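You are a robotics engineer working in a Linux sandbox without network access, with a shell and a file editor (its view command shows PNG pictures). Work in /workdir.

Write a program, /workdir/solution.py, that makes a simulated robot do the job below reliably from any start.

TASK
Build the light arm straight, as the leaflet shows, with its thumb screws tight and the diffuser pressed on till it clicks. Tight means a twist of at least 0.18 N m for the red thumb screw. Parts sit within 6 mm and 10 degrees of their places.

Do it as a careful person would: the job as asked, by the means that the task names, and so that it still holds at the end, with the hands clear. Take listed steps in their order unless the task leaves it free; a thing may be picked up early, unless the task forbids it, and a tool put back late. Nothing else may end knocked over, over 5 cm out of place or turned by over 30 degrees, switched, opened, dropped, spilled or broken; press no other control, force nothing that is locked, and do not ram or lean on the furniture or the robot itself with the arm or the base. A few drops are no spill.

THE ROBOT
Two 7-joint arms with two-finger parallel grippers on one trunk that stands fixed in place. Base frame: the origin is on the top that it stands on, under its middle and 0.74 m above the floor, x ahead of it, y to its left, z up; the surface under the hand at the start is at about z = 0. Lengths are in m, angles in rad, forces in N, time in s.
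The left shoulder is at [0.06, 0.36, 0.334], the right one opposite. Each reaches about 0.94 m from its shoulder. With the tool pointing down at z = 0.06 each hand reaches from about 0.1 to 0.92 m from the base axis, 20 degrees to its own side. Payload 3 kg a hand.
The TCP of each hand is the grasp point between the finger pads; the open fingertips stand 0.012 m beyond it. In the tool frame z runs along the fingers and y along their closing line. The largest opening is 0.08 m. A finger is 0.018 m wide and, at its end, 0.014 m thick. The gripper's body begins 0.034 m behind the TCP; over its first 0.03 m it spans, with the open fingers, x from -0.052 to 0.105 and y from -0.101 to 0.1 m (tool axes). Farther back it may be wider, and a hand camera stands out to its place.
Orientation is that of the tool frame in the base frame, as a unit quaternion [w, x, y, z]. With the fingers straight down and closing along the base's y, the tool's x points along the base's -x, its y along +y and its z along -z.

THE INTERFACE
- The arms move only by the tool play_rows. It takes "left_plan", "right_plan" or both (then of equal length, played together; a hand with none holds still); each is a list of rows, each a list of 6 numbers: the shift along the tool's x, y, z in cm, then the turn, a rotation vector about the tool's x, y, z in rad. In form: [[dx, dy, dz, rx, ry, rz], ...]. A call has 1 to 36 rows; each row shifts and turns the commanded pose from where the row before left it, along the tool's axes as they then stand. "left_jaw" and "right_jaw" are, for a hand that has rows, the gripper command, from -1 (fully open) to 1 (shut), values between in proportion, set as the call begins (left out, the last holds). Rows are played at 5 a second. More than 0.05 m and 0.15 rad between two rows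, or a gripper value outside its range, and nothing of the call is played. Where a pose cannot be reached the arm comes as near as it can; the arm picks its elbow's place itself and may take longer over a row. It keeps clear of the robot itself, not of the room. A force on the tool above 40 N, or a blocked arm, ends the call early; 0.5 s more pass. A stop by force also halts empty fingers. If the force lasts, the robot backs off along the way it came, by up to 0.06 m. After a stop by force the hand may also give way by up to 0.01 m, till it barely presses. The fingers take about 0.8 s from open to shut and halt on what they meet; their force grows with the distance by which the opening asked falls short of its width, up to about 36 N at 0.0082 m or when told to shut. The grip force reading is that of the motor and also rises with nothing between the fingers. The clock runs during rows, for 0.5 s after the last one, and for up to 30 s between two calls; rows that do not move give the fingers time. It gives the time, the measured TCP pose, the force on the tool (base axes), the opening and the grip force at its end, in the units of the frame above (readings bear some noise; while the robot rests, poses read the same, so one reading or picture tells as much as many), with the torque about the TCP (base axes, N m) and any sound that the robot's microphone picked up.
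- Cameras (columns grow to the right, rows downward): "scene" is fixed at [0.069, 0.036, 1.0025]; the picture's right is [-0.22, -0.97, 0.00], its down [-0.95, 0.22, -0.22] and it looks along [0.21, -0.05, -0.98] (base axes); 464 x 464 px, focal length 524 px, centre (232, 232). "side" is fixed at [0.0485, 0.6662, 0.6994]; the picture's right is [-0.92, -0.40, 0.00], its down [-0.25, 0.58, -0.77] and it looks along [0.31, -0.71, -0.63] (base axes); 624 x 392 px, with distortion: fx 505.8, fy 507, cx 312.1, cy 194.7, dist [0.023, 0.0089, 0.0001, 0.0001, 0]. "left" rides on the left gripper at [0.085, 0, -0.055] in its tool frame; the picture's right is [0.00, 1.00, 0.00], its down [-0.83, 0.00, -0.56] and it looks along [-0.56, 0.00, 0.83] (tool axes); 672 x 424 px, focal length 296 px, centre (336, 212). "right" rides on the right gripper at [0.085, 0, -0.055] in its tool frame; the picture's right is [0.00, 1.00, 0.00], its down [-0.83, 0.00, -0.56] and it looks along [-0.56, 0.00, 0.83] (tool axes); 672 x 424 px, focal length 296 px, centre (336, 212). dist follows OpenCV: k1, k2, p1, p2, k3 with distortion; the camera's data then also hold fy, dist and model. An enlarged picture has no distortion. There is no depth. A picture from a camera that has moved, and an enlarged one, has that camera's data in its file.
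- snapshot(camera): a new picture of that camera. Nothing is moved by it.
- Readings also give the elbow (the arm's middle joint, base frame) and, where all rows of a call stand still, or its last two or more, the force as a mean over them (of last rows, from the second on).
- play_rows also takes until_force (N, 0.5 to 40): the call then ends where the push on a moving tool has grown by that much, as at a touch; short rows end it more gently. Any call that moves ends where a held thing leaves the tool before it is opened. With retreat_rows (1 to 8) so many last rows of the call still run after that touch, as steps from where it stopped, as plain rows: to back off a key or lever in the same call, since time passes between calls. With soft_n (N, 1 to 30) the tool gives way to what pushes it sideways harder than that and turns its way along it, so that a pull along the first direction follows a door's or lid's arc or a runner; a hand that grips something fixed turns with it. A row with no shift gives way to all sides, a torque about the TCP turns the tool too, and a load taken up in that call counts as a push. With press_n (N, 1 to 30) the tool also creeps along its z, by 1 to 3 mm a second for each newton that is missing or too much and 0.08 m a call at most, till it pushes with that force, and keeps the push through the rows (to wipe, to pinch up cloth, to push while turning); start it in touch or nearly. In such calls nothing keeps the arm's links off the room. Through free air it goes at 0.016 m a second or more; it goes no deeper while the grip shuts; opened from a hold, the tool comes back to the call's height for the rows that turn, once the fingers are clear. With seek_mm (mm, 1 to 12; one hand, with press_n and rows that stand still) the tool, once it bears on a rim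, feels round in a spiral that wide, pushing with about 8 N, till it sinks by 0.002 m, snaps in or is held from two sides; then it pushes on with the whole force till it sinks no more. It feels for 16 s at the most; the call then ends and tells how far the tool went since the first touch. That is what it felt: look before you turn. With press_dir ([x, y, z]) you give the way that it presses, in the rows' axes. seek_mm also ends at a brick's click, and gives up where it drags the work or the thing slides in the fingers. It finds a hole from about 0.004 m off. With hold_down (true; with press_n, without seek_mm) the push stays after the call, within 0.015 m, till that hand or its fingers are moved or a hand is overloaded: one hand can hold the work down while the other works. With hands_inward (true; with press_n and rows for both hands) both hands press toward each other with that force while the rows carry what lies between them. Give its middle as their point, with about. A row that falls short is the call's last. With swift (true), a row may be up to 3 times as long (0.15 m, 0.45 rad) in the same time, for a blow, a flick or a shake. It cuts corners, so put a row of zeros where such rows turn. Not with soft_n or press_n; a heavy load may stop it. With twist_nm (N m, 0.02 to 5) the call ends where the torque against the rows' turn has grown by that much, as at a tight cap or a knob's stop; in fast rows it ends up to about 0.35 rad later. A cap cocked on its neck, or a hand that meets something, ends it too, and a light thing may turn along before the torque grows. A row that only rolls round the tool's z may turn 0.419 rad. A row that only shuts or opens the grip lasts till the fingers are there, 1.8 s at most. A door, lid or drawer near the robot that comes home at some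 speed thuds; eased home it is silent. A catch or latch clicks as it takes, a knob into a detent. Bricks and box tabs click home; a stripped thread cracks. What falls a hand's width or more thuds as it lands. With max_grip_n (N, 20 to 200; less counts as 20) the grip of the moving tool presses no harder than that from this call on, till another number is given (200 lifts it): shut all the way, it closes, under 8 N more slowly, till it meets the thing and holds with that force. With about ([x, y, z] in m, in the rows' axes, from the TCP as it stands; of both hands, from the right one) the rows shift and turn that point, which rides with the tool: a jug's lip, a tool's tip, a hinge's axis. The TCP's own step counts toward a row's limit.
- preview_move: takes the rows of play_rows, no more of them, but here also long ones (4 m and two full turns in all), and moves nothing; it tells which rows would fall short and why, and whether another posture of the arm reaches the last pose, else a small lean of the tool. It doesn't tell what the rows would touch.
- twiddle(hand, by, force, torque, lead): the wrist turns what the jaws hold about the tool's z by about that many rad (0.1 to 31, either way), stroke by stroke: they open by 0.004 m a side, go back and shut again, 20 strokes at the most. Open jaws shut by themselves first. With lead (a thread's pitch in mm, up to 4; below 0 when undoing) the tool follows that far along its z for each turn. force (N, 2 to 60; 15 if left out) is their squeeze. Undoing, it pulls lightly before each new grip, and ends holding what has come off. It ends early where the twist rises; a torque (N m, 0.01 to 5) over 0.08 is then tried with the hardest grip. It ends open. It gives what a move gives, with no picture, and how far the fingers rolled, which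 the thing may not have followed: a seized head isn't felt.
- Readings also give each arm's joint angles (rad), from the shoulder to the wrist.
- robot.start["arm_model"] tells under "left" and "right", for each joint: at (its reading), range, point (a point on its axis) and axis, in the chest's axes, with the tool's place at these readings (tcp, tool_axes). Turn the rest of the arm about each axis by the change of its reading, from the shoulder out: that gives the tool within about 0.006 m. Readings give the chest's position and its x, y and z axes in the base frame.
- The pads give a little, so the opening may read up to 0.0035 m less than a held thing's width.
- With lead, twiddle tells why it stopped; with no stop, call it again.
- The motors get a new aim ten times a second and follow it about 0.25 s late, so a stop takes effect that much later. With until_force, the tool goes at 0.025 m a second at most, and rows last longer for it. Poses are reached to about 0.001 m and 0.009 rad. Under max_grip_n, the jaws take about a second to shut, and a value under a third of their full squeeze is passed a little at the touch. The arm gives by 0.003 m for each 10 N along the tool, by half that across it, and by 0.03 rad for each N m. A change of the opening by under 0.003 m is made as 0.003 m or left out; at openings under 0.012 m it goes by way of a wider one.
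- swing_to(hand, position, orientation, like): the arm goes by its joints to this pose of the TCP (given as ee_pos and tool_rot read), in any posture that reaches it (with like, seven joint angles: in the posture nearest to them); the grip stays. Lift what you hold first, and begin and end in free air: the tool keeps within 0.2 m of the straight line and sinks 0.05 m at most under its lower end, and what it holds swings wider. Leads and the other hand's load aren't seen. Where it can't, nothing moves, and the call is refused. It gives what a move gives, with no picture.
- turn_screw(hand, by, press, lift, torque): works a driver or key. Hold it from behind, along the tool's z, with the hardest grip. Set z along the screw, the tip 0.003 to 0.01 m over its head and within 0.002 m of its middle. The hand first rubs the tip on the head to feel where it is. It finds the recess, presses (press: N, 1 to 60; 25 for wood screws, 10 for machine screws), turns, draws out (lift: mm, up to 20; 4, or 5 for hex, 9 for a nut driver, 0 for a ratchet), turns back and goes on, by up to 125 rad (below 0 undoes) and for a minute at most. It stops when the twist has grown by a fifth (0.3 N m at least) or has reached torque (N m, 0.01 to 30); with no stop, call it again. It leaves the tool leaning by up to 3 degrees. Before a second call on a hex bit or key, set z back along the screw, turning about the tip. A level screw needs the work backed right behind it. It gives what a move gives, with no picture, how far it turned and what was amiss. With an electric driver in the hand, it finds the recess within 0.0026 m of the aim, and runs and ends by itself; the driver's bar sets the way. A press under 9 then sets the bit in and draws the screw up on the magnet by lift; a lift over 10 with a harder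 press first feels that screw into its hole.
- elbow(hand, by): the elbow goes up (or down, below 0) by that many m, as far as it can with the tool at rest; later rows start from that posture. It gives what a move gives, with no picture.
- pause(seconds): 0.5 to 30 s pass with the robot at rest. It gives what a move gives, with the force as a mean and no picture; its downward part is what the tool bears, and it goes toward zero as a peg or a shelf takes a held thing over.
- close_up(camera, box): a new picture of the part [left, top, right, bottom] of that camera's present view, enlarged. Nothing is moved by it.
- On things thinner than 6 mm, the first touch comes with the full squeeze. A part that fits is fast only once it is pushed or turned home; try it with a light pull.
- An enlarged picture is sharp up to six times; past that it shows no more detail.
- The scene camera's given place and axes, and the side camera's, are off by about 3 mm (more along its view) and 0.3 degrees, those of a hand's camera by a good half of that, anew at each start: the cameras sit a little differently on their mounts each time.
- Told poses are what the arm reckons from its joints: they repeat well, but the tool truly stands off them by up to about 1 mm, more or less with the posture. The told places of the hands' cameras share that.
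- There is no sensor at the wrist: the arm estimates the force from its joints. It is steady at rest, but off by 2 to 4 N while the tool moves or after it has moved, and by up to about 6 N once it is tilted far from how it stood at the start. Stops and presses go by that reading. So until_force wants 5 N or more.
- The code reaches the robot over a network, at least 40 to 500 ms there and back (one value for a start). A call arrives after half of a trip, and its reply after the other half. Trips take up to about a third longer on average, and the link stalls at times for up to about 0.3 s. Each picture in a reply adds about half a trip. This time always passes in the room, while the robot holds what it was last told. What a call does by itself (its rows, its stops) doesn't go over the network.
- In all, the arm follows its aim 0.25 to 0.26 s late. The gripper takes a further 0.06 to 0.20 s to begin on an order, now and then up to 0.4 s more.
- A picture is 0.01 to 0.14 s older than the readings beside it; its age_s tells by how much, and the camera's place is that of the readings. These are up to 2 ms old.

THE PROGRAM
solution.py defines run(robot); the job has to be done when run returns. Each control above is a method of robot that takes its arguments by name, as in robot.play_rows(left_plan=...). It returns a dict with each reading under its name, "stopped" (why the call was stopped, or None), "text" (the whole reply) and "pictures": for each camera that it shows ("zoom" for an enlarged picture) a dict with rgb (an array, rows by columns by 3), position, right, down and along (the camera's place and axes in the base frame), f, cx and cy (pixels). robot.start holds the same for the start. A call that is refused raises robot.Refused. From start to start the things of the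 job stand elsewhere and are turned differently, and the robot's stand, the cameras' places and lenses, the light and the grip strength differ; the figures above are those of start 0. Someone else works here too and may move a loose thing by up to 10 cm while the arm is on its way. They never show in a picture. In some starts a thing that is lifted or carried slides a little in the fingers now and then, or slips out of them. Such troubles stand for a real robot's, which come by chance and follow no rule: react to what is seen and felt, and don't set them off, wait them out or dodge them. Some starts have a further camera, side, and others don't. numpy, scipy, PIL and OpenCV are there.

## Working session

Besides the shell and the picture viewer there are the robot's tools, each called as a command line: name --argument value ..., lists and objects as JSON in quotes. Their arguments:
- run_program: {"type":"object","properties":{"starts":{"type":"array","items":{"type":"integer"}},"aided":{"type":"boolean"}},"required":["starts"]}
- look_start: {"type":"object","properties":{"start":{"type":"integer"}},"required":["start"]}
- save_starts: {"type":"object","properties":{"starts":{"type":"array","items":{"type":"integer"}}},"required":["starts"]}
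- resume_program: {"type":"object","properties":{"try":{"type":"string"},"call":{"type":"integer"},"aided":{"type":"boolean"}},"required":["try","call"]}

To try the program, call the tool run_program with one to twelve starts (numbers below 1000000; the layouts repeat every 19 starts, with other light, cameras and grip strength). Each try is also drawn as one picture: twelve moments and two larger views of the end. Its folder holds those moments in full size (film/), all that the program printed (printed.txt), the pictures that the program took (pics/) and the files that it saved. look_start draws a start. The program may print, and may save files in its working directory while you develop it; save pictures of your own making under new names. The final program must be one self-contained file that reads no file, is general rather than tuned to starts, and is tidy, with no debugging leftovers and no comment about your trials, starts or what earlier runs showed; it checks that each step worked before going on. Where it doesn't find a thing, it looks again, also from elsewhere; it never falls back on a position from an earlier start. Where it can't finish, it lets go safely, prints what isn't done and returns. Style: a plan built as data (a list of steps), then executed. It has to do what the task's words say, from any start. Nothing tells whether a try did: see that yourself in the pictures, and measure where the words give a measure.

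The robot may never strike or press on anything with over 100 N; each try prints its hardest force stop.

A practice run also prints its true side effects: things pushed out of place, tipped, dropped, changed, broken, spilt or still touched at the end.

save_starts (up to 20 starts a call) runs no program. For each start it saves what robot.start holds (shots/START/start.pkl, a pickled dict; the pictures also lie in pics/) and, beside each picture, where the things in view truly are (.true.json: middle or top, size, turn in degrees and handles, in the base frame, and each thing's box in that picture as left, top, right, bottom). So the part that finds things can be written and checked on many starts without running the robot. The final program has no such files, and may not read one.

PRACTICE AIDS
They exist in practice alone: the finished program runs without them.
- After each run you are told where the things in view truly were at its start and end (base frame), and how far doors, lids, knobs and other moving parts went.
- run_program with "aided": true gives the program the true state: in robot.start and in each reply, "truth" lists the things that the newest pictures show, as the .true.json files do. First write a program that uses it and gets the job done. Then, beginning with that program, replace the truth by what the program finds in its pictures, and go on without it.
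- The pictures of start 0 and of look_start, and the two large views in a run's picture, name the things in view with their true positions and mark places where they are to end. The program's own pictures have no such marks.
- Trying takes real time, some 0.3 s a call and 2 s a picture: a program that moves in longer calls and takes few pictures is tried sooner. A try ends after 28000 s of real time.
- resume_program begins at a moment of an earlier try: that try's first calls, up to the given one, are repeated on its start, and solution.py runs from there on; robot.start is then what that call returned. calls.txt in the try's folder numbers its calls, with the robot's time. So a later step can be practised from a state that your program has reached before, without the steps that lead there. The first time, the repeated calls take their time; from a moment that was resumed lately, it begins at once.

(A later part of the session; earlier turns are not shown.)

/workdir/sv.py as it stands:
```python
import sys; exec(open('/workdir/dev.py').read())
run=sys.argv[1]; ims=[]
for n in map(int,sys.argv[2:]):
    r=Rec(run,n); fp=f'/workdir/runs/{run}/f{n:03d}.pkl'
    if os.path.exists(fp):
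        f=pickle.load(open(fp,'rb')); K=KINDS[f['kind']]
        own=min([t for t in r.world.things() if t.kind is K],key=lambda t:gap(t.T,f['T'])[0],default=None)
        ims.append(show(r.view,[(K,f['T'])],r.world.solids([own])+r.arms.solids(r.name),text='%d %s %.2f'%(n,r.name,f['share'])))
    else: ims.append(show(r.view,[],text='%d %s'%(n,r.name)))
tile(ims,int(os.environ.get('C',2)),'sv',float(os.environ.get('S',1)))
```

View /workdir/tmp/sv.png

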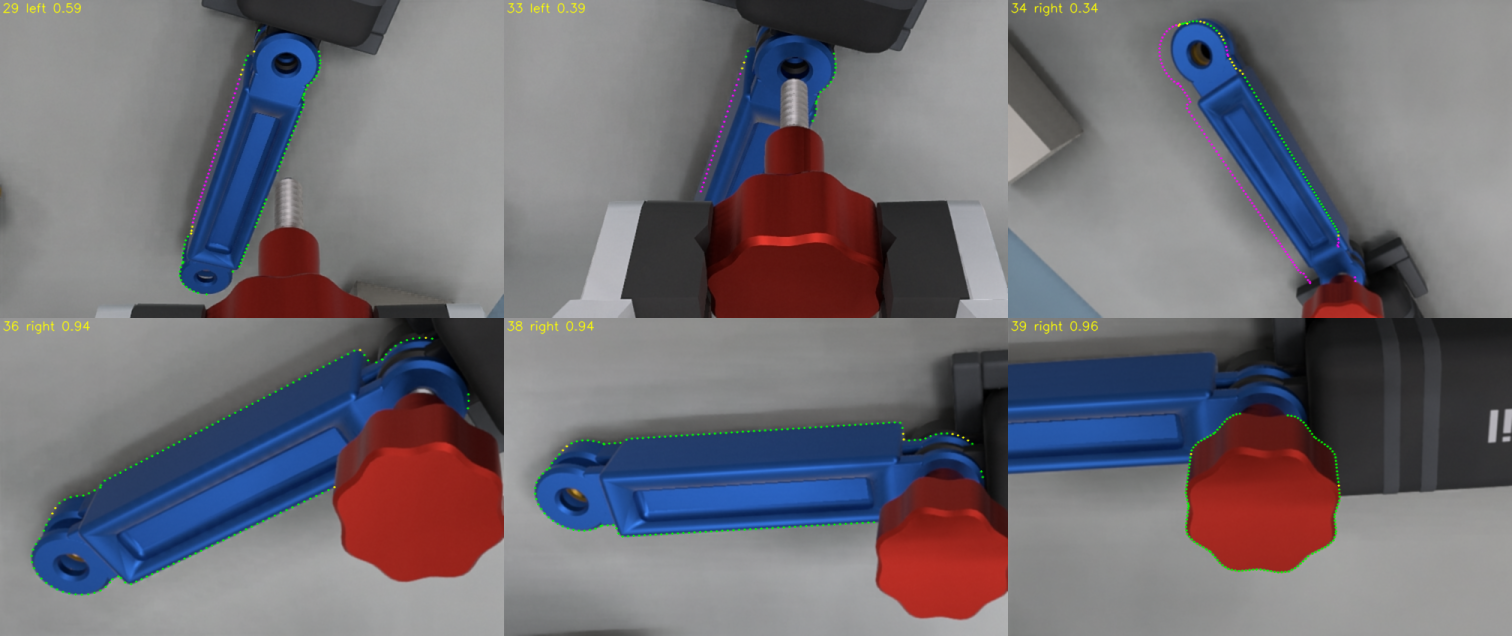

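```bash
cd /workdir; sed -n 500,880p runs/014_start0/log.txt | grep -v "^ *[0-9.]* pause" | grep -v "identify\|stopped: stopped\|swing_to" | cut -c1-200
```

```text
  view 79 left f 830
REFIT True video lamp share 0.66 (1) [ 366.74 -103.78    8.11] yaw -84.53 up [-0.001 -0.     1.   ] moved [ 1.41 -2.3   0.64] 3.5deg [0.1s cpu]
  view 80 left f 503
REFIT True short gold arm share 0.87 (1) [365.8  -12.74   7.43] yaw -91.29 up [-0.006  0.003  1.   ] moved [ 2.95 -1.92 -0.48] 0.4deg [0.1s cpu]
   834.5 play_rows left {'left_plan': 1} -> [ 366.9 -103.6  114.4] F[-0.5, 0.6, 0.8] w 0.0526 gf 0  (0.9s)
   838.9 play_rows left {'left_plan': 4, 'until_force': 10} -> [ 366.6 -103.8   26.5] F[-0.3, 0.8, 1.1] w 0.0526 gf 0  (3.4s)
   840.1 play_rows left {'left_plan': 2} -> [ 366.6 -103.8   26.5] F[-0.5, 0.6, 0.5] w 0.0526 gf 0  (0.8s)
   841.2 play_rows left {'left_plan': 2} -> [ 366.6 -104.    26.8] F[-0.4, 0.9, 1.2] w 0.0526 gf 0  (0.9s)
   843.1 play_rows left {'left_plan': 1, 'left_jaw': 1.0, 'max_grip_n': 200} -> [ 366.7 -104.    27. ] F[-0.6, 0.8, 1.4] w 0.0448 gf 35  (2.4s)
  view 81 left f 596
REFIT True video lamp share 0.63 (1) [ 367.52 -103.43    8.64] yaw -82.95 up [-0.002  0.     1.   ] moved [0.44 0.52 0.68] 1.7deg [0.1s cpu]
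  view 82 left f 296
REFIT True short gold arm share 0.69 (1) [365.91 -13.06   7.59] yaw -91.08 up [-0.006  0.003  1.   ] moved [ 0.1  -0.32  0.16] 0.2deg [0.1s cpu]
   847.9 play_rows left {'left_plan': 2, 'until_force': 15} -> [ 364.6 -103.3   27.1] F[-1.0, 0.8, 0.5] w 0.0448 gf 36  (2.3s)
   849.1 play_rows left {'left_plan': 2} -> [ 364.6 -103.4   27.1] F[-1.0, 0.9, 0.7] w 0.0448 gf 36  (2.1s)
   850.3 play_rows left {'left_plan': 2} -> [ 364.5 -104.1   27.3] F[-1.2, 1.4, 0.5] w 0.0448 gf 37  (2.2s)
   851.5 play_rows left {'left_plan': 2} -> [ 365.6 -103.8   27.1] F[-0.3, 1.2, 1.3] w 0.0448 gf 36  (2.3s)
   852.7 play_rows left {'left_plan': 2} -> [ 364.2 -103.9   27.1] F[-0.5, 0.9, 1.0] w 0.0448 gf 35  (2.2s)
   855.3 play_rows left {'left_plan': 9, 'until_force': 15} -> [364.4 -80.2  27.3] F[-1.2, -0.3, 1.5] w 0.0448 gf 36  (4.5s)
   856.5 play_rows left {'left_plan': 2} -> [364.3 -79.8  27.1] F[-0.6, 0.1, 1.1] w 0.0448 gf 36  (2.0s)
   857.7 play_rows left {'left_plan': 2} -> [364.5 -80.1  27.1] F[-0.6, -0.3, 1.5] w 0.0448 gf 36  (2.1s)
   858.8 play_rows left {'left_plan': 2} -> [364.5 -80.   27.1] F[-0.7, -0.2, 1.7] w 0.0448 gf 36  (2.0s)
   860.0 play_rows left {'left_plan': 2} -> [364.9 -80.3  27.2] F[-1.3, -0.7, 4.0] w 0.0448 gf 36  (2.0s)
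  view 83 left f 593
REFIT True video lamp share 0.75 (1) [365.78 -79.43   8.68] yaw -89.07 up [-0.005  0.002  1.   ] moved [-0.26  0.06 -0.02] 0.6deg [0.1s cpu]
     misfit 0.46 mm 0.64 deg [0.0s cpu]
   862.9 play_rows left {'left_plan': 1, 'until_force': 15} -> [364.  -79.7  27. ] F[-0.8, 0.6, 1.5] w 0.0448 gf 36  (2.0s)
   864.0 play_rows left {'left_plan': 2} -> [364.3 -80.2  27.2] F[-1.2, 0.4, 1.2] w 0.0448 gf 36  (1.9s)
   865.2 play_rows left {'left_plan': 2} -> [364.5 -80.   27.2] F[-1.0, -0.1, 1.1] w 0.0448 gf 36  (2.0s)
   866.4 play_rows left {'left_plan': 2} -> [364.8 -80.6  27.3] F[-1.2, -0.9, 3.3] w 0.0448 gf 36  (2.0s)
   867.6 play_rows left {'left_plan': 2} -> [364.3 -79.8  27.2] F[-1.1, -1.0, 3.3] w 0.0448 gf 36  (2.0s)
  view 84 left f 593
REFIT True video lamp share 0.73 (1) [365.75 -79.1    8.94] yaw -89.58 up [-0.006  0.002  1.   ] moved [0.67 0.03 0.18] 0.1deg [0.1s cpu]
     misfit 0.08 mm 0.13 deg [0.0s cpu]
   870.6 play_rows left {'left_plan': 1, 'left_jaw': -0.32499999999999996} -> [364.4 -79.3  26. ] F[-0.9, 0.0, 1.2] w 0.0527 gf 0  (1.9s)
   873.0 play_rows left {'left_plan': 8} -> [364.2 -79.3 114.6] F[-1.3, -0.1, 0.8] w 0.0527 gf 0  (1.9s)
  view 85 left f 866
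REFIT True video lamp share 0.76 (1) [365.48 -78.83   8.32] yaw -90.12 up [-0.007  0.002  1.   ] moved [-0.14  0.26 -0.62] 0.5deg [0.1s cpu]
     misfit 0.27 mm 0.42 deg [0.0s cpu]
===== Done: slide the lamp into the gold arm
SURVEY
  view 86 scene f 852
  view 87 scene f 826
SURVEYED thumb [508. -36.  13.]; diffuser [ 302. -198.   22.] [0.4s cpu]
INSPECT red thumb screw [502.55 -57.75  12.93] yaw -179.68 up [ 0.999 -0.04  -0.011]
  view 88 left f 1309
INSPECTED [0.7s cpu]
PICKING red thumb screw goal: right tool [506.  -52.9  31.3] z [ 0.01  0.03 -1.  ] y [0.24 0.97 0.03] lean 2 open 26 cost 0.31 | grasp [18.4 -2.1 -6. ] z [-0.99  0.11  0.  ] w 12.0 [1.0s cpu]
   894.0 play_rows right {'right_plan': 1, 'right_jaw': 0.35} -> [505.3 -54.6 115.4] F[2.3, -1.8, -0.2] w 0.0256 gf 0  (1.4s)
  view 89 right f 1770
REFIT True red thumb screw share 0.83 (1) [502.77 -58.96  12.74] yaw 161.67 up [ 0.992 -0.128  0.006] moved [-1.32 -0.84 -0.67] 2.5deg [0.1s cpu]
   896.7 play_rows right {'right_plan': 1} -> [504.6 -53.5 115. ] F[1.4, -1.1, -1.7] w 0.0256 gf 0  (1.0s)
   900.9 play_rows right {'right_plan': 4, 'until_force': 10} -> [504.5 -53.7  31.1] F[1.1, -1.6, -1.7] w 0.0256 gf 0  (3.4s)
   902.1 play_rows right {'right_plan': 1, 'right_jaw': 1.0, 'max_grip_n': 200} -> [504.5 -53.6  31.1] F[0.9, -1.6, -1.6] w 0.0110 gf 36  (1.3s)
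   904.3 play_rows right {'right_plan': 7} -> [504.8 -53.  114.3] F[1.1, -1.3, 0.5] w 0.0110 gf 36  (3.0s)
  view 90 right f 974
HELD True red thumb screw share 0.75 (1) [500.47 -58.3   98.6 ] yaw 163.26 up [ 0.898 -0.439 -0.01 ] moved [-1.93 -0.    1.99] 18.7deg hold [ 2.75 -6.52 16.96] axis [ 0.04  -0.999  0.02 ] [0.1s cpu]
ASIDE right tool [264.2  57.7  37.2] z [ 0.01  0.01 -1.  ] y [-0.68 -0.73 -0.02] lean 1 open 26 cost 0.32 | grasp [14.  -9.6 -7. ] z [-0.9   0.44  0.02] w 11.5 [0.1s cpu]
  view 91 right f 952
HELD True red thumb screw share 0.82 (1) [269.    60.15  98.27] yaw -46.95 up [ 0.898 -0.44   0.008] moved [-1.4   0.7  -0.26] 0.9deg hold [ 1.57 -6.06 17.06] axis [ 0.054 -0.998  0.013] [0.1s cpu]
   913.1 play_rows right {'right_plan': 1} -> [264.7  56.5 115.1] F[1.5, -1.6, -1.5] w 0.0110 gf 36  (1.5s)
   918.2 play_rows right {'right_plan': 20, 'until_force': 8} -> [265.8  57.8  39.1] F[1.6, -1.6, 0.9] w 0.0110 gf 36  (7.1s)
         >> stopped in row 20 (right hand): the force on the tool changed by as much as was asked; the commanded pose now lies on the row's line, as far along as the tool got
   919.4 play_rows right {'right_plan': 1, 'right_jaw': 0.36249999999999993} -> [265.8  57.8  38.9] F[0.9, -0.6, 0.3] w 0.0259 gf 0  (1.6s)
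   921.5 play_rows right {'right_plan': 7} -> [264.2  56.4 114.3] F[0.4, -1.8, -1.5] w 0.0259 gf 0  (1.8s)
INSPECT red thumb screw [271.21  61.37  22.12] yaw -45.00 up [ 0.901 -0.434 -0.001]
  view 92 right f 1237
INSPECTED [0.6s cpu]
PICKING red thumb screw goal: left tool [250.8  43.3  23.8] z [ 0.13  0.14 -0.98] y [ 0.73 -0.69  0.  ] lean 11 open 24 cost 0.60 | grasp [  3.9  -0.7 -24.7] z [-0.97  0.18  0.17] w 10.0 [3.8s cpu]
   937.5 play_rows left {'left_plan': 1, 'left_jaw': 0.4} -> [250.6  43.2 115.1] F[-0.9, 0.6, 1.3] w 0.0238 gf 0  (1.0s)
  view 93 left f 1319
REFIT True red thumb screw share 0.95 (1) [271.71  59.09  20.98] yaw -54.56 up [ 0.987 -0.159  0.034] moved [ 4.16 -2.41  0.29] 2.0deg [0.1s cpu]
   940.3 play_rows left {'left_plan': 1} -> [250.6  43.2 115.1] F[-0.9, 0.6, 1.3] w 0.0238 gf 0  (0.9s)
PICKING red thumb screw goal: left tool [254.9  40.8  24.1] z [ 0.14  0.15 -0.98] y [ 0.74 -0.68  0.  ] lean 12 open 24 cost 0.59 | grasp [  3.9  -0.6 -24.7] z [-0.97  0.16  0.17] w 10.0 [3.2s cpu]
   946.0 play_rows left {'left_plan': 1, 'left_jaw': 0.4} -> [254.8  41.3 114.8] F[-1.2, 0.9, 1.5] w 0.0238 gf 0  (0.8s)
  view 94 left f 1319
REFIT True red thumb screw share 0.95 (1) [271.67  59.13  21.01] yaw -54.22 up [ 0.986 -0.165  0.035] moved [-0.05  0.05  0.03] 0.4deg [0.1s cpu]
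   948.9 play_rows left {'left_plan': 1} -> [254.7  41.3 114.8] F[-1.2, 1.0, 1.5] w 0.0238 gf 0  (0.8s)
   953.3 play_rows left {'left_plan': 4, 'until_force': 10} -> [255.   40.4  24.5] F[-1.8, 2.0, 1.3] w 0.0238 gf 0  (3.3s)
   954.5 play_rows left {'left_plan': 1, 'left_jaw': 1.0, 'max_grip_n': 200} -> [255.1  40.5  24.6] F[-1.5, 1.8, 1.6] w 0.0086 gf 36  (1.2s)
   956.9 play_rows left {'left_plan': 8} -> [254.8  41.5 115. ] F[0.0, 0.9, -0.3] w 0.0086 gf 36  (3.1s)
  view 95 left f 638
HELD True red thumb screw share 0.96 (1) [272.42  58.98 111.17] yaw -46.76 up [ 0.962 -0.272  0.026] moved [ 1.03 -0.96 -0.24] 6.1deg hold [23.54  0.99  8.56] axis [ 0.983 -0.019  0.181] [0.1s cpu]
MEETING left 26 spread 100 [-0.71 -0.59 -0.38] [0.1s cpu]
  view 96 left f 643
HELD True red thumb screw share 0.95 (1) [338.87  -6.32 158.94] yaw 103.98 up [ 0.285 -0.465  0.838] moved [ 0.54 -1.67  0.29] 44.7deg hold [24.06 -0.64  9.03] axis [ 0.983 -0.018  0.181] [0.1s cpu]
   966.5 play_rows right {'right_plan': 1, 'right_jaw': 0.015000000000000124} -> [ 419.9 -380.1  330. ] F[2.0, -1.0, -1.6] w 0.0389 gf 0  (1.8s)
  view 97 right f 1285
OFFERED True red thumb screw share 0.91 (1) [338.24  -5.81 158.13] yaw 104.12 up [ 0.297 -0.492  0.819] moved [-0.03  0.8  -0.38] 2.0deg [0.1s cpu]
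   974.8 play_rows right {'right_plan': 2, 'until_force': 10} -> [329.2 -13.8 175.1] F[3.0, -3.7, -0.4] w 0.0389 gf 0  (3.6s)
  view 98 right f 935
OFFERED True red thumb screw share 0.93 (1) [337.85  -5.99 158.18] yaw 104.09 up [ 0.299 -0.497  0.815] moved [-0.27 -0.05  0.13] 0.4deg [0.1s cpu]
   978.1 play_rows right {'right_plan': 1, 'until_force': 10} -> [337.2  -6.5 159.1] F[2.9, -2.6, 0.3] w 0.0389 gf 0  (2.6s)
   979.5 play_rows right {'right_plan': 1, 'right_jaw': 1.0, 'max_grip_n': 200} -> [337.7  -6.5 159.2] F[1.5, -2.3, 0.6] w 0.0241 gf 36  (2.2s)
   980.7 play_rows left {'left_plan': 1, 'left_jaw': 0.43499999999999994} -> [352.1   5.1 140.2] F[-1.1, -0.3, 0.9] w 0.0227 gf 0  (1.7s)
   982.5 play_rows left {'left_plan': 5} -> [394.9  40.1 163.5] F[-0.4, -0.7, 0.0] w 0.0227 gf 0  (2.4s)
  view 99 right f 714
HELD True red thumb screw share 0.98 (1) [337.63  -6.37 158.2 ] yaw 104.19 up [ 0.297 -0.495  0.816] moved [-0.46 -0.2  -0.23] 0.2deg hold [0.55 0.13 0.83] axis [-0.004  0.    -1.   ] [0.1s cpu]
FETCHED right tool [365.7 -38.4  59.9] z [-0.  0. -1.] y [-1.  0.  0.] lean 0 open 39 cost 0.28 | grasp [ 0.2 -0.5  0.8] z [ 0. -0. -1.] w 24.6 [11.0s cpu]
  view 100 right f 762
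REFIT True video lamp share 0.72 (1) [363.46 -76.91   7.95] yaw -91.22 up [-0.006  0.002  1.   ] moved [-1.79  1.93 -0.38] 1.1deg [0.1s cpu]
  view 101 right f 1030
REFIT True short gold arm share 0.89 (1) [364.49 -10.88   8.2 ] yaw -91.32 up [-0.006  0.002  1.   ] moved [-1.42  2.17  0.6 ] 0.2deg [0.1s cpu]
     misfit 0.43 mm 2.23 deg [0.0s cpu]
   995.1 play_rows right {'right_plan': 1} -> [365.5 -38.  114.9] F[0.7, -2.8, -1.1] w 0.0241 gf 36  (1.6s)
===== Trying to stand the third thumb screw in its joint: the video lamp has shifted in its joint
SURVEY
  view 102 scene f 852
  view 103 scene f 826
SURVEYED thumb [ 419. -380.  307.]; lamp [369. -67.  18.]; diffuser [ 302. -198.   22.] [0.4s cpu]
ASIDE right tool [254.4  44.8  53.8] z [-0.  0. -1.] y [ 0.5  -0.87 -0.  ] lean 0 open 39 cost 0.35 | grasp [ 0.2 -0.5  0.8] z [ 0. -0. -1.] w 24.6 [0.1s cpu]
  view 104 right f 714
HELD True red thumb screw share 0.96 (1) [252.88  45.38 113.66] yaw -90.07 up [-0.005  0.004  1.   ] moved [-1.8   0.21 -0.81] 0.3deg hold [-0.96 -0.97  1.65] axis [-0.007 -0.001 -1.   ] [0.1s cpu]
  1008.5 play_rows right {'right_plan': 1} -> [256.5  44.5 115. ] F[1.0, -1.3, -1.3] w 0.0241 gf 36  (1.5s)
  1012.5 play_rows right {'right_plan': 16, 'until_force': 8} -> [256.2  43.9  54. ] F[1.0, -0.9, -1.5] w 0.0241 gf 36  (5.2s)
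  1013.7 play_rows right {'right_plan': 1, 'right_jaw': 0.03499999999999992} -> [256.3  44.   53.9] F[1.2, -0.9, -0.9] w 0.0391 gf 0  (1.4s)
  1015.7 play_rows right {'right_plan': 6} -> [256.4  43.8 115.6] F[1.6, -1.4, -0.9] w 0.0391 gf 0  (1.5s)
INSPECT video lamp [364.31 -78.61   7.93] yaw -112.45 up [-0.  0.  1.]
  view 105 right f 1119
INSPECTED [0.5s cpu]
PICKING video lamp goal: left tool [362.3 -76.7  22.1] z [ 0. -0. -1.] y [ 0.91 -0.4   0.  ] lean 0 open 60 cost 0.65 | grasp [ 0.   0.  14.3] z [ 0.  0. -1.] w 46.0 [0.7s cpu]
  1029.6 play_rows left {'left_plan': 1, 'left_jaw': -0.5} -> [362.1 -76.8 115. ] F[-0.5, 2.0, 1.0] w 0.0596 gf 0  (1.0s)
  view 106 left f 870
REFIT False video lamp share 0.15 (1) [362.27 -76.75   7.82] yaw -113.87 up [-0.  0.  1.] moved [-0.05 -0.55  0.18] 3.5deg [0.1s cpu]
  view 107 left f 714
  1034.4 play_rows left {'left_plan': 1} -> [362.1 -76.8 115. ] F[-0.6, 2.1, 1.0] w 0.0596 gf 0  (1.1s)
PICKING video lamp goal: left tool [365.6 -79.4  22.5] z [ 0.  0. -1.] y [ 0.96 -0.27  0.  ] lean 0 open 53 cost 1.26 | grasp [ 0.   0.  14.3] z [ 0.  0. -1.] w 46.0 [0.7s cpu]
  1037.9 play_rows left {'left_plan': 1, 'left_jaw': -0.32499999999999996} -> [365.8 -79.6 115.2] F[-1.6, 1.1, 1.9] w 0.0526 gf 0  (0.7s)
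  view 108 left f 873
REFIT True video lamp share 0.72 (1) [365.67 -79.09   8.23] yaw -105.69 up [-0.008  0.002  1.   ] moved [0.08 0.2  0.14] 0.4deg [0.1s cpu]
  1040.7 play_rows left {'left_plan': 1} -> [365.8 -79.6 115.2] F[-1.6, 1.0, 1.9] w 0.0526 gf 0  (0.8s)
  1045.2 play_rows left {'left_plan': 4, 'until_force': 10} -> [365.8 -78.8  22.4] F[-1.3, 0.8, 1.6] w 0.0526 gf 0  (3.1s)
  1046.8 play_rows left {'left_plan': 1, 'left_jaw': 1.0, 'max_grip_n': 200} -> [365.8 -78.8  22.5] F[-1.3, 1.0, 1.2] w 0.0445 gf 36  (2.4s)
  1049.2 play_rows left {'left_plan': 8} -> [365.4 -79.  115.6] F[-0.5, 0.1, -1.2] w 0.0445 gf 36  (3.8s)
  view 109 left f 493
HELD True video lamp share 0.71 (1) [366.61 -79.23 101.49] yaw -105.22 up [-0.005  0.003  1.   ] moved [ 0.96 -0.37  0.46] 0.5deg hold [-0.12  1.15 13.81] axis [ 0.002 -0.002 -1.   ] [0.1s cpu]
FETCHED left tool [ 363.9 -101.9   21.8] z [-0.  0. -1.] y [ 1.    0.01 -0.  ] lean 0 open 59 cost 1.22 | grasp [-0.1 -1.1 13.8] z [-0. -0. -1.] w 45.0 [2.1s cpu]
  view 110 left f 491
HELD True video lamp share 0.72 (1) [ 365.17 -101.86  101.5 ] yaw -89.10 up [-0.001 -0.001  1.   ] moved [-0.37  0.09 -0.01] 0.2deg hold [-0.05  0.8  13.8 ] axis [ 0.005 -0.002 -1.   ] [0.1s cpu]
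  1055.6 play_rows left {'left_plan': 1} -> [ 364.4 -101.9  115.3] F[-0.6, 1.0, 1.2] w 0.0445 gf 35  (1.7s)
  1061.2 play_rows left {'left_plan': 24, 'until_force': 8} -> [ 364.6 -102.    22.7] F[-1.1, 1.7, 4.3] w 0.0445 gf 36  (9.2s)
  1062.4 play_rows left {'left_plan': 1, 'left_jaw': -0.47499999999999987} -> [ 364.4 -101.8   21.3] F[-0.9, 1.1, 1.7] w 0.0585 gf 0  (1.8s)
  1064.8 play_rows left {'left_plan': 8} -> [ 364.4 -102.2  115.7] F[-0.5, 0.3, 0.2] w 0.0585 gf 0  (1.9s)
  1067.2 play_rows left {'left_plan': 1, 'left_jaw': -0.32499999999999996} -> [ 365.2 -102.5  115.1] F[-0.9, 0.8, 0.8] w 0.0526 gf 0  (1.0s)
  view 111 left f 823
REFIT True video lamp share 0.69 (1) [ 365.65 -102.21    8.46] yaw -89.27 up [-0.004  0.     1.   ] moved [ 0.3  -0.28 -0.42] 0.2deg [0.1s cpu]
  view 112 left f 498
REFIT True short gold arm share 0.81 (1) [366.   -12.74   7.55] yaw -91.33 up [-0.007  0.002  1.   ] moved [ 1.52 -1.86 -0.64] 0.0deg [0.1s cpu]
  1071.8 play_rows left {'left_plan': 1} -> [ 365.2 -102.5  115. ] F[-0.9, 0.7, 0.7] w 0.0526 gf 0  (1.0s)
  1076.1 play_rows left {'left_plan': 4, 'until_force': 10} -> [ 365.7 -102.4   26.9] F[-1.2, 0.5, 2.1] w 0.0526 gf 0  (3.7s)
  1078.0 play_rows left {'left_plan': 1, 'left_jaw': 1.0, 'max_grip_n': 200} -> [ 365.8 -102.2   27. ] F[-1.5, 0.4, 1.4] w 0.0445 gf 36  (2.9s)
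  view 113 left f 596
REFIT True video lamp share 0.70 (1) [ 366.95 -102.33    8.8 ] yaw -88.94 up [-0.001 -0.001  1.   ] moved [ 1.03 -0.12  0.86] 0.4deg [0.1s cpu]
  view 114 left f 296
REFIT True short gold arm share 0.82 (1) [365.85 -13.14   8.  ] yaw -91.22 up [-0.007  0.002  1.   ] moved [-0.15 -0.4   0.44] 0.1deg [0.1s cpu]
  1082.5 play_rows left {'left_plan': 1, 'until_force': 15} -> [ 365.3 -102.    27. ] F[-0.9, 0.2, 1.5] w 0.0445 gf 36  (2.2s)
  1083.7 play_rows left {'left_plan': 2} -> [ 365.2 -102.    27. ] F[-0.9, 0.1, 1.8] w 0.0445 gf 36  (2.1s)
  1084.9 play_rows left {'left_plan': 2} -> [ 364.2 -102.6   26.9] F[-0.5, 0.3, 0.9] w 0.0445 gf 36  (2.1s)
  1086.1 play_rows left {'left_plan': 2} -> [ 364.  -102.2   26.9] F[-0.7, 0.4, 1.2] w 0.0445 gf 36  (2.2s)
  1087.3 play_rows left {'left_plan': 2} -> [ 365.2 -102.    27.2] F[-0.4, -0.3, 1.0] w 0.0445 gf 36  (2.1s)
  1089.7 play_rows left {'left_plan': 8, 'until_force': 15} -> [364.8 -79.3  27. ] F[-0.7, 0.0, 1.7] w 0.0445 gf 36  (4.3s)
  1090.9 play_rows left {'left_plan': 2} -> [364.8 -79.   27. ] F[-1.3, -0.1, 1.9] w 0.0445 gf 36  (2.2s)
  1092.1 play_rows left {'left_plan': 2} -> [364.9 -79.4  27. ] F[-1.6, 0.0, 1.7] w 0.0445 gf 36  (2.1s)
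  1093.2 play_rows left {'left_plan': 2} -> [364.3 -78.9  27. ] F[-1.6, 0.7, 2.2] w 0.0445 gf 36  (2.3s)
  view 115 left f 596
REFIT True video lamp share 0.80 (1) [365.39 -78.62   8.78] yaw -89.33 up [-0.005 -0.     1.   ] moved [-0.17  0.26  0.01] 0.2deg [0.1s cpu]
     misfit 0.63 mm 0.33 deg [0.0s cpu]
  1096.0 play_rows left {'left_plan': 1, 'until_force': 15} -> [365.2 -78.9  27.2] F[-1.7, 0.9, 1.6] w 0.0445 gf 36  (2.1s)
  1097.2 play_rows left {'left_plan': 2} -> [364.9 -79.4  27.2] F[-1.6, 1.1, 1.9] w 0.0445 gf 36  (2.0s)
  1098.4 play_rows left {'left_plan': 2} -> [365.1 -79.6  27.1] F[-1.0, 0.9, 1.3] w 0.0445 gf 35  (2.2s)
  1099.6 play_rows left {'left_plan': 2} -> [365.  -79.5  27.1] F[-0.7, 0.9, 0.6] w 0.0445 gf 36  (2.2s)
  1100.8 play_rows left {'left_plan': 2} -> [364.1 -79.6  26.8] F[-0.5, 1.0, 0.9] w 0.0445 gf 36  (2.2s)
  view 116 left f 596
REFIT True video lamp share 0.78 (1) [365.34 -79.37   8.86] yaw -89.43 up [-0.006  0.001  1.   ] moved [0.26 0.05 0.29] 0.1deg [0.1s cpu]
     misfit 0.40 mm 0.23 deg [0.0s cpu]
  1104.3 play_rows left {'left_plan': 1, 'left_jaw': -0.32499999999999996} -> [364.2 -79.6  26.8] F[-0.3, 1.0, 0.6] w 0.0526 gf 0  (2.3s)
  1106.7 play_rows left {'left_plan': 8} -> [364.1 -79.  114.8] F[-1.2, 1.5, 0.9] w 0.0526 gf 0  (2.0s)
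  view 117 left f 867
REFIT True video lamp share 0.78 (1) [365.09 -79.37   8.4 ] yaw -90.69 up [-0.007  0.001  1.   ] moved [ 0.03 -0.01 -0.46] 1.3deg [0.1s cpu]
     misfit 0.39 mm 1.04 deg [0.0s cpu]
===== Done: slide the lamp into the gold arm
SURVEY
  view 118 scene f 852
  view 119 scene f 826
SURVEYED thumb [170.   3.  11.]; diffuser [ 302. -198.   22.] [0.5s cpu]
INSPECT red thumb screw [191.38   8.2   13.66] yaw -98.73 up [ 0.939 -0.317  0.136]
  view 120 left f 1337
INSPECTED [0.9s cpu]
PICKING red thumb screw goal: right tool [166.9   2.2  16. ] z [ 0.03  0.01 -1.  ] y [ 0.22 -0.98  0.  ] lean 1 open 24 cost 0.95 | grasp [  4.    0.1 -24. ] z [-1.   -0.03 -0.  ] w 10.0 [3.9s cpu]
  1135.8 play_rows right {'right_plan': 1, 'right_jaw': 0.4} -> [167.2   2.2 114.5] F[0.9, -1.1, -0.3] w 0.0241 gf 0  (0.9s)
  view 121 right f 1309
REFIT True red thumb screw share 0.95 (1) [187.34   9.67  12.54] yaw 129.12 up [0.999 0.039 0.019] moved [-3.1   2.2   0.02] 0.7deg [0.1s cpu]
  1138.6 play_rows right {'right_plan': 1} -> [167.2   2.3 114.6] F[0.9, -1.1, -0.3] w 0.0241 gf 0  (0.7s)
PICKING red thumb screw goal: right tool [163.9   4.4  16.1] z [ 0.02  0.   -1.  ] y [ 0.22 -0.98  0.  ] lean 1 open 24 cost 0.96 | grasp [  4.    0.2 -24. ] z [-1.   -0.04 -0.  ] w 10.0 [3.9s cpu]
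  1144.8 play_rows right {'right_plan': 1, 'right_jaw': 0.4} -> [164.3   4.5 114.6] F[0.7, -2.1, -1.0] w 0.0241 gf 0  (0.7s)
  view 122 right f 1309
REFIT True red thumb screw share 0.94 (1) [187.4    9.78  12.48] yaw 131.51 up [0.999 0.035 0.019] moved [ 0.06  0.11 -0.07] 0.2deg [0.1s cpu]
  1147.6 play_rows right {'right_plan': 1} -> [164.3   4.5 114.7] F[0.7, -2.0, -1.1] w 0.0241 gf 0  (0.8s)
  1152.4 play_rows right {'right_plan': 4, 'until_force': 10} -> [164.    4.7  15.6] F[1.0, -2.0, -0.7] w 0.0241 gf 0  (3.7s)
  1153.8 play_rows right {'right_plan': 1, 'right_jaw': 1.0, 'max_grip_n': 200} -> [164.    4.6  15.7] F[1.1, -2.1, -0.8] w 0.0085 gf 36  (1.5s)
  1156.3 play_rows right {'right_plan': 9} -> [163.9   4.1 115.6] F[1.5, -1.9, -1.1] w 0.0085 gf 36  (3.4s)
  view 123 right f 665
HELD True red thumb screw share 0.91 (1) [187.42   9.92 111.96] yaw 110.89 up [0.997 0.076 0.012] moved [-0.15  0.64  0.25] 2.5deg hold [24.   -0.28  3.96] axis [1.    0.017 0.01 ] [0.1s cpu]
MEETING right 27 spread 101 [-0.71  0.59 -0.38] [0.2s cpu]
  view 124 right f 665
HELD True red thumb screw share 0.96 (1) [340.78   3.27 160.16] yaw 4.13 up [ 0.287 -0.269  0.919] moved [ 0.46 -0.24  0.22] 45.5deg hold [24.01 -0.12  3.49] axis [1.    0.019 0.013] [0.1s cpu]
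  1167.6 play_rows left {'left_plan': 1, 'left_jaw': 0.015000000000000124} -> [420.1 389.8 330.1] F[-0.7, 1.4, 0.8] w 0.0394 gf 0  (1.6s)
  view 125 left f 1200
OFFERED True red thumb screw share 0.93 (1) [341.44   4.22 161.61] yaw 46.90 up [ 0.023 -0.411  0.911] moved [1.19 0.83 1.73] 44.8deg [0.1s cpu]
  1175.7 play_rows left {'left_plan': 2, 'until_force': 10} -> [331.4  12.5 178.2] F[-0.5, 1.3, 1.4] w 0.0394 gf 0  (3.0s)
  view 126 left f 898
OFFERED True red thumb screw share 0.93 (1) [341.76   4.17 161.68] yaw 89.06 up [-0.272 -0.311  0.91 ] moved [ 0.43 -0.09  0.09] 45.0deg [0.1s cpu]
  1179.1 play_rows left {'left_plan': 1, 'until_force': 10} -> [340.7   4.6 162. ] F[-0.3, 1.5, 0.9] w 0.0394 gf 0  (2.6s)
  1180.5 play_rows left {'left_plan': 1, 'left_jaw': 1.0, 'max_grip_n': 200} -> [340.8   5.  162.2] F[-0.7, 0.9, 0.7] w 0.0239 gf 36  (2.0s)
  1181.7 play_rows right {'right_plan': 1, 'right_jaw': 0.4425} -> [350.7  -4.1 139.2] F[4.6, 0.6, -1.7] w 0.0221 gf 0  (1.7s)
  1183.7 play_rows right {'right_plan': 6} -> [393.6 -39.6 162.5] F[3.8, 0.0, -2.9] w 0.0221 gf 0  (2.5s)
  view 127 left f 704
HELD True red thumb screw share 0.98 (1) [342.32   4.21 161.54] yaw 88.72 up [-0.276 -0.316  0.908] moved [ 0.72 -0.1  -0.15] 0.7deg hold [-1.12  0.27  1.44] axis [-0.164  0.001 -0.986] [0.1s cpu]
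FETCHED left tool [365.5 -38.1  60.4] z [-0.03 -0.16 -0.99] y [ 0.98 -0.19  0.  ] lean 9 open 38 cost 0.34 | grasp [0.7 1.2 1.2] z [-0.11 -0.12 -0.99] w 24.4 [10.2s cpu]
  view 128 left f 1088
REFIT True video lamp share 0.79 (1) [365.1  -79.42   8.64] yaw -90.10 up [-0.007  0.001  1.   ] moved [-0.12 -0.05  0.25] 0.6deg [0.1s cpu]
  view 129 left f 786
REFIT True short gold arm share 0.62 (1) [365.38 -12.43   6.81] yaw -91.35 up [-0.007 -0.     1.   ] moved [-0.45  0.7  -1.19] 0.2deg [0.1s cpu]
     misfit 1.06 mm 0.68 deg [0.0s cpu]
  view 130 left f 706
HELD True red thumb screw share 0.97 (1) [366.3  -39.84 114.32] yaw 30.11 up [ 0.002 -0.002  1.   ] moved [ 1.01 -0.25  0.46] 0.1deg hold [-1.27  1.29  1.  ] axis [-0.165 -0.    -0.986] [0.1s cpu]
  1198.2 play_rows left {'left_plan': 2, 'until_force': 10} -> [363.9 -37.7  87. ] F[0.2, 1.6, 1.5] w 0.0239 gf 37  (2.7s)
  view 131 left f 706
HELD True red thumb screw share 0.97 (1) [365.01 -39.37  86.38] yaw 30.08 up [ 0.002 -0.003  1.   ] moved [-0.09 -0.14 -0.04] 0.0deg hold [-1.42  1.22  1.07] axis [-0.165 -0.    -0.986] [0.1s cpu]
  1201.3 play_rows left {'left_plan': 1, 'until_force': 10} -> [364.4 -37.9  76.1] F[-0.1, 1.2, 1.5] w 0.0239 gf 36  (1.8s)
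  view 132 left f 1119
REFIT True video lamp share 0.76 (1) [365.09 -79.44   8.46] yaw -90.29 up [-0.009  0.002  1.   ] moved [ 0.02 -0.04 -0.15] 0.2deg [0.1s cpu]
  1204.5 play_rows left {'left_plan': 5, 'until_force': 7} -> [364.5 -37.6  71.2] F[-0.3, 1.6, 2.1] w 0.0239 gf 36  (3.2s)
         >> stopped in row 3 (left hand): the force on the tool changed by as much as was asked; the commanded pose now lies on the row's line, as far along as the tool got
  1205.5 play_rows left {'left_plan': 1} -> [364.4 -37.8  87.3] F[-1.7, 1.8, 0.8] w 0.0239 gf 36  (2.3s)
  view 133 left f 702
HELD True red thumb screw share 0.96 (1) [365.26 -39.4   86.06] yaw 30.03 up [-0.004  0.002  1.   ] moved [ 0.28  0.38 -0.21] 0.1deg hold [-0.98  1.4   1.21] axis [-0.166 -0.001 -0.986] [0.1s cpu]
  1208.3 play_rows left {'left_plan': 1, 'until_force': 10} -> [364.2 -38.   87.2] F[-1.6, 1.8, 0.8] w 0.0239 gf 36  (1.4s)
  view 134 left f 704
HELD True red thumb screw share 0.96 (1) [365.29 -39.48  86.07] yaw 30.05 up [-0.004  0.002  1.   ] moved [-0.08 -0.09  0.01] 0.0deg hold [-1.07  1.36  1.21] axis [-0.165 -0.001 -0.986] [0.1s cpu]
  1211.4 play_rows left {'left_plan': 1, 'until_force': 10} -> [364. -38.  76.] F[-1.3, 1.6, 1.3] w 0.0239 gf 36  (2.0s)
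  view 135 left f 1119
REFIT True video lamp share 0.78 (1) [365.5  -79.61   8.36] yaw -89.62 up [-0.011  0.003  1.   ] moved [ 0.25 -0.19 -0.07] 0.7deg [0.1s cpu]
  1214.4 play_rows left {'left_plan': 2} -> [364.3 -37.   75.8] F[-1.0, 1.7, 1.1] w 0.0239 gf 36  (1.4s)
  1215.6 play_rows left {'left_plan': 2} -> [364.3 -37.   76.2] F[-1.1, 1.8, 0.6] w 0.0239 gf 36  (1.6s)
  1217.1 play_rows left {'left_plan': 5, 'until_force': 7} -> [364.3 -37.1  71.3] F[-1.2, 1.8, 1.7] w 0.0239 gf 35  (3.3s)
         >> stopped in row 4 (left hand): the force on the tool changed by as much as was asked; the commanded pose now lies on the row's line, as far along as the tool got
  1218.1 play_rows left {'left_plan': 1} -> [363.1 -38.   86.7] F[-1.0, 0.5, 0.7] w 0.0239 gf 36  (2.1s)
  view 136 left f 709
HELD True red thumb screw share 0.97 (1) [364.39 -40.08  86.05] yaw 75.15 up [ 0.    -0.004  1.   ] moved [-0.04 -0.16  0.16] 45.1deg hold [-1.29  1.38  1.08] axis [-0.167  0.001 -0.986] [0.1s cpu]
  1220.9 play_rows left {'left_plan': 1, 'until_force': 10} -> [363.3 -38.4  86.9] F[-0.8, 0.5, 0.6] w 0.0239 gf 36  (1.4s)
  1222.1 play_rows left {'left_plan': 2} -> [363.4 -38.3  86.8] F[-1.1, 0.7, 1.2] w 0.0239 gf 36  (1.3s)
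  1223.3 play_rows left {'left_plan': 2} -> [364.2 -37.9  87.4] F[-1.3, 0.9, 1.0] w 0.0239 gf 36  (1.8s)
  view 137 left f 702
HELD True red thumb screw share 0.97 (1) [365.24 -39.77  86.56] yaw 75.04 up [-0.    -0.004  1.   ] moved [-0.05 -0.2   0.  ] 0.1deg hold [-1.48  1.37  1.11] axis [-0.166  0.001 -0.986] [0.1s cpu]
  1226.4 play_rows left {'left_plan': 1, 'until_force': 10} -> [363.9 -38.4  75.3] F[-1.5, 1.2, 1.3] w 0.0239 gf 36  (2.0s)
  1227.6 play_rows left {'left_plan': 2} -> [364.2 -38.2  75.8] F[-1.4, 1.6, 0.9] w 0.0239 gf 36  (1.7s)
  view 138 left f 1122
REFIT True video lamp share 0.77 (1) [365.39 -79.69   8.2 ] yaw -89.48 up [-0.012  0.003  1.   ] moved [-0.14 -0.1  -0.14] 0.2deg [0.1s cpu]
  1230.5 play_rows left {'left_plan': 2} -> [363.8 -39.4  76.4] F[-1.3, 1.3, 1.0] w 0.0239 gf 36  (1.8s)
  1232.0 play_rows left {'left_plan': 5, 'until_force': 7} -> [363.9 -39.   71.1] F[-1.2, 1.3, 1.4] w 0.0239 gf 36  (3.0s)
         >> stopped in row 3 (left hand): the force on the tool changed by as much as was asked; the commanded pose now lies on the row's line, as far along as the tool got
  1232.9 play_rows left {'left_plan': 1} -> [364.  -37.8  86.5] F[-0.2, 1.9, 0.3] w 0.0239 gf 36  (2.8s)
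  1234.3 play_rows left {'left_plan': 3} -> [362.9 -37.8 115.1] F[-0.1, 1.4, 0.1] w 0.0239 gf 36  (2.2s)
===== Trying to stand the third thumb screw in its joint: the red thumb screw does not go into the joint
SURVEY
  view 139 scene f 852
```

```bash
cd /workdir; C=3 S=0.8 python3 sv.py 014_start0 85 100 105 106 108 109 128 131 132
```

```text
(no output)
```

View /workdir/tmp/sv.png

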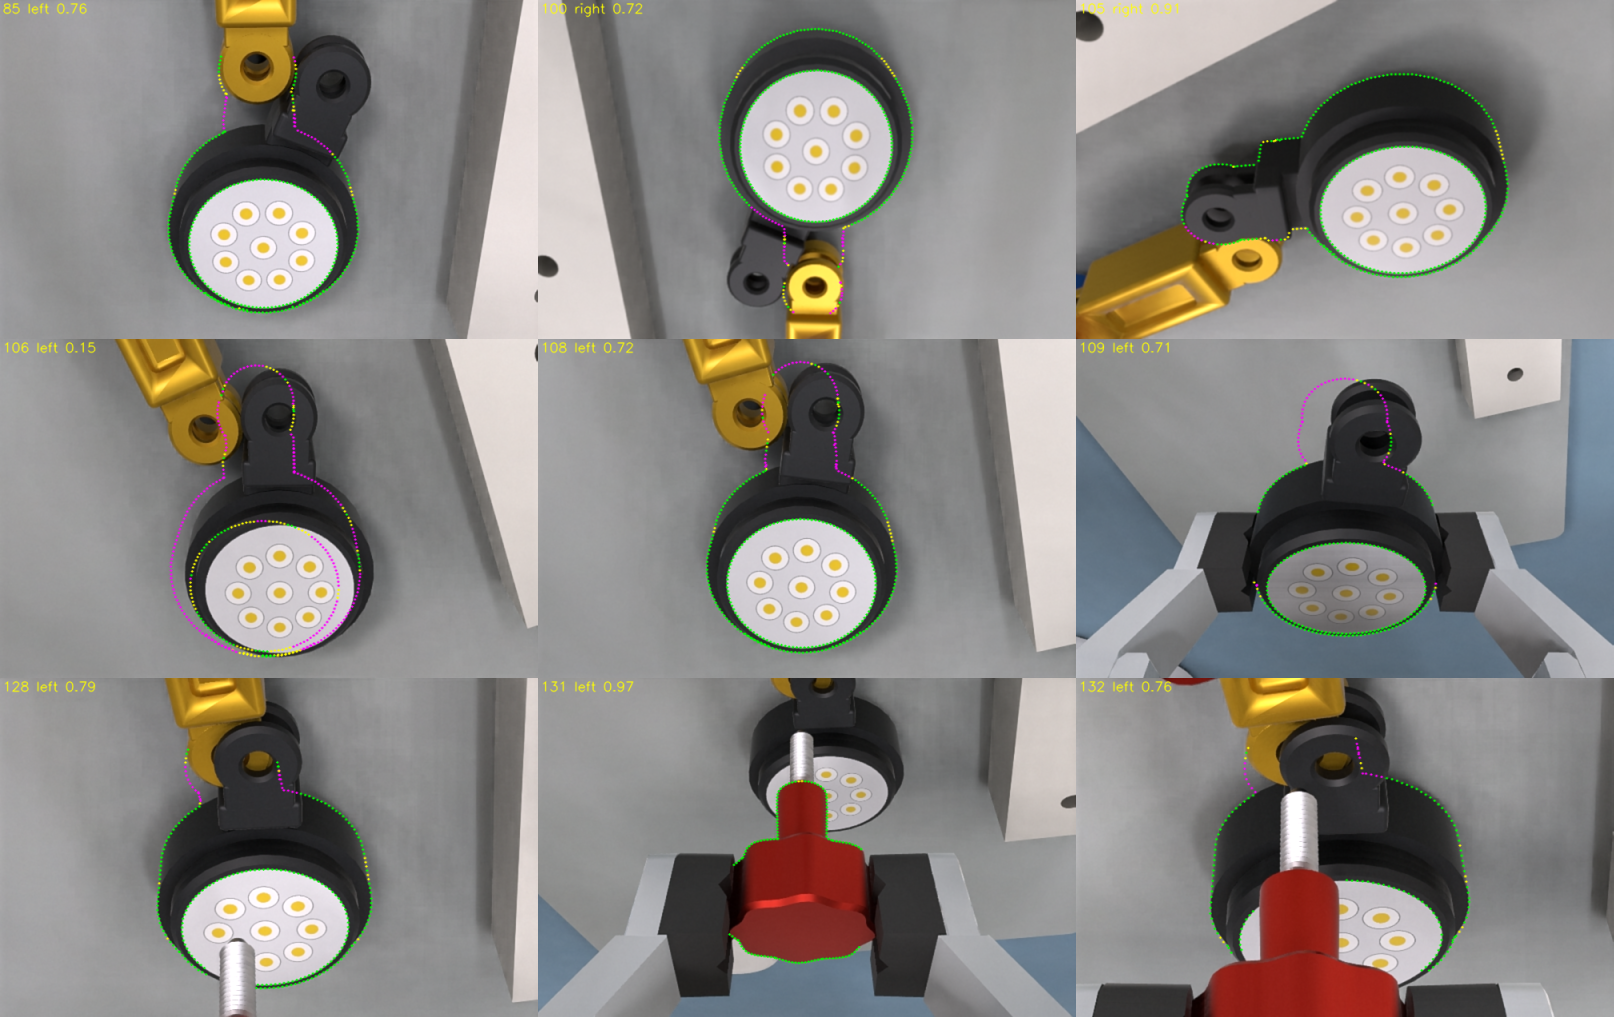

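```bash
cd /workdir; sed -n 448,502p runs/014_start0/log.txt | grep -v "^ *[0-9.]* pause" | grep -v "stopped: stopped" | cut -c1-200; C=3 S=0.8 python3 sv.py 014_start0 74 75 76 77 78 79
```

```text
===== Done: tighten the second thumb screw
SURVEY
   772.7 swing_to right {} -> [ 420.  -380.1  329.9] F[1.5, -0.9, -0.6] w 0.0382 gf 0 q[-0.04 -0.59 -0.02  2.64 -0.01  1.08 -0.05] (2.9s)
  view 72 scene f 852
     identify red thumb screw 0.94 [502.61 -57.76  12.84] yaw -174.31 up [ 0.999 -0.037 -0.014]
     identify video lamp 0.88 [247.22 132.17   8.23] yaw 36.32 up [-0.005  0.014  1.   ]
  view 73 scene f 826
     identify white diffuser 0.97 [ 300.62 -196.71   14.08] yaw 0.58 up [-0.181  0.194  0.964]
SURVEYED thumb [508. -36.  13.]; lamp [237. 125.  18.]; diffuser [ 302. -198.   22.] [0.6s cpu]
INSPECT video lamp [247.22 132.17   8.23] yaw 36.32 up [-0.005  0.014  1.   ]
   779.2 swing_to right {} -> [256.2  90.6 119.7] F[2.1, 0.0, -0.8] w 0.0382 gf 0 q[ 0.77  0.23  0.37  2.42 -0.17  0.51 -0.81] (2.0s)
  view 74 right f 1122
     identify video lamp 0.84 [246.74 135.27   8.24] yaw 57.07 up [-0.004  0.002  1.   ]
INSPECTED [0.5s cpu]
PICKING video lamp goal: right tool [246.8 135.3  22.5] z [-0. -0. -1.] y [ 0.84 -0.54 -0.  ] lean 0 open 60 cost 0.54 | grasp [ 0.   0.  14.3] z [ 0.  0. -1.] w 46.0 [0.6s cpu]
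   785.4 swing_to right {} -> [247.  135.4 114.8] F[2.4, -1.0, -0.4] w 0.0382 gf 0 q[ 0.84  0.33  0.36  2.29 -0.21  0.56 -2.78] (3.9s)
   787.1 play_rows right {'right_plan': 1, 'right_jaw': -0.5} -> [247.  135.4 114.9] F[2.4, -1.1, -0.4] w 0.0601 gf 0  (1.2s)
  view 75 right f 944
REFIT True video lamp share 0.66 (1) [245.22 133.04   8.31] yaw 55.75 up [-0.007  0.002  1.   ] moved [-1.74 -2.05  0.1 ] 1.3deg [0.1s cpu]
   789.9 play_rows right {'right_plan': 1} -> [247.  135.4 114.9] F[2.4, -1.1, -0.4] w 0.0601 gf 0  (1.1s)
PICKING video lamp goal: right tool [245.3 133.1  22.6] z [-0.01 -0.   -1.  ] y [ 0.83 -0.56 -0.  ] lean 0 open 60 cost 0.52 | grasp [ 0.   0.  14.3] z [ 0.  0. -1.] w 46.0 [0.6s cpu]
   791.5 swing_to right {} -> [245.2 132.9 115. ] F[3.4, -0.9, -1.3] w 0.0601 gf 0 q[ 0.84  0.32  0.36  2.3  -0.21  0.55 -2.76] (1.4s)
   792.8 play_rows right {'right_plan': 1, 'right_jaw': -0.5} -> [245.3 132.9 115. ] F[3.4, -0.9, -1.3] w 0.0601 gf 0  (0.8s)
  view 76 right f 938
REFIT True video lamp share 0.66 (1) [245.48 133.06   8.1 ] yaw 54.75 up [-0.006  0.002  1.   ] moved [ 0.07  0.14 -0.21] 1.0deg [0.1s cpu]
   795.6 play_rows right {'right_plan': 1} -> [245.2 132.9 114.9] F[2.2, -1.8, -0.7] w 0.0601 gf 0  (1.0s)
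   800.1 play_rows right {'right_plan': 4, 'until_force': 10} -> [245.3 132.6  22.8] F[1.1, -1.3, -1.3] w 0.0601 gf 0  (4.0s)
   801.3 play_rows right {'right_plan': 2} -> [245.1 132.8  22.7] F[2.3, 0.3, 0.1] w 0.0601 gf 0  (1.1s)
   803.0 play_rows right {'right_plan': 1, 'right_jaw': 1.0, 'max_grip_n': 200} -> [245.5 132.8  22.9] F[1.5, -0.3, -0.1] w 0.0445 gf 36  (2.4s)
   805.4 play_rows right {'right_plan': 8} -> [245.2 132.3 115.6] F[0.3, -1.3, -2.0] w 0.0445 gf 36  (3.7s)
  view 77 right f 571
HELD True video lamp share 0.79 (1) [244.82 133.51 100.56] yaw 55.33 up [-0.002  0.004  1.   ] moved [-0.35  1.19 -0.62] 0.5deg hold [ 0.84 -1.06 14.84] axis [-0.006  0.002 -1.   ] [0.1s cpu]
FETCHED right tool [ 363.1 -101.1   22.8] z [-0.    0.01 -1.  ] y [-1.   -0.03  0.  ] lean 0 open 59 cost 0.59 | grasp [-0.8 -1.  14.8] z [-0.01 -0.   -1.  ] w 45.0 [1.5s cpu]
   810.6 swing_to right {} -> [ 363.5 -102.1  114.9] F[2.4, -0.4, -1.2] w 0.0445 gf 36 q[ 0.46  0.03  0.24  2.73 -0.    0.38 -0.9 ] (5.5s)
  view 78 right f 571
HELD True video lamp share 0.77 (1) [ 363.07 -102.15   99.61] yaw -88.38 up [ 0.002 -0.     1.   ] moved [-1.31  0.4  -0.47] 0.3deg hold [ 0.43  0.3  15.29] axis [-0.008  0.003 -1.   ] [0.1s cpu]
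   813.7 play_rows right {'right_plan': 1} -> [ 364.5 -102.2  114.5] F[2.4, -1.1, -2.6] w 0.0445 gf 36  (1.8s)
   819.5 play_rows right {'right_plan': 24, 'until_force': 8} -> [ 364.9 -101.2   22.8] F[0.9, -2.1, -1.4] w 0.0445 gf 36  (8.3s)
         >> stopped in row 24 (right hand): the force on the tool changed by as much as was asked; the commanded pose now lies on the row's line, as far along as the tool got
   820.9 play_rows right {'right_plan': 1, 'right_jaw': -0.47499999999999987} -> [ 364.9 -101.2   22.8] F[1.0, -1.9, -1.5] w 0.0585 gf 0  (1.9s)
   823.3 play_rows right {'right_plan': 8} -> [ 364.4 -100.6  114.7] F[1.1, -1.0, -0.7] w 0.0585 gf 0  (2.1s)
   825.6 swing_to right {} -> [ 419.8 -380.2  330.2] F[1.4, -1.1, -0.5] w 0.0585 gf 0 q[-0.04 -0.58 -0.01  2.64 -0.01  1.09 -0.05] (1.9s)
   828.3 swing_to left {} -> [ 364.5 -101.7  114.7] F[-0.5, 0.7, 1.7] w 0.0227 gf 0 q[ 0.72  0.37  0.26  2.21 -0.18  0.57 -0.42] (2.4s)
   830.0 play_rows left {'left_plan': 1, 'left_jaw': -0.32499999999999996} -> [ 364.5 -101.7  114.4] F[-0.4, 0.6, 1.7] w 0.0526 gf 0  (1.1s)
  view 79 left f 830
REFIT True video lamp share 0.66 (1) [ 366.74 -103.78    8.11] yaw -84.53 up [-0.001 -0.     1.   ] moved [ 1.41 -2.3   0.64] 3.5deg [0.1s cpu]
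```

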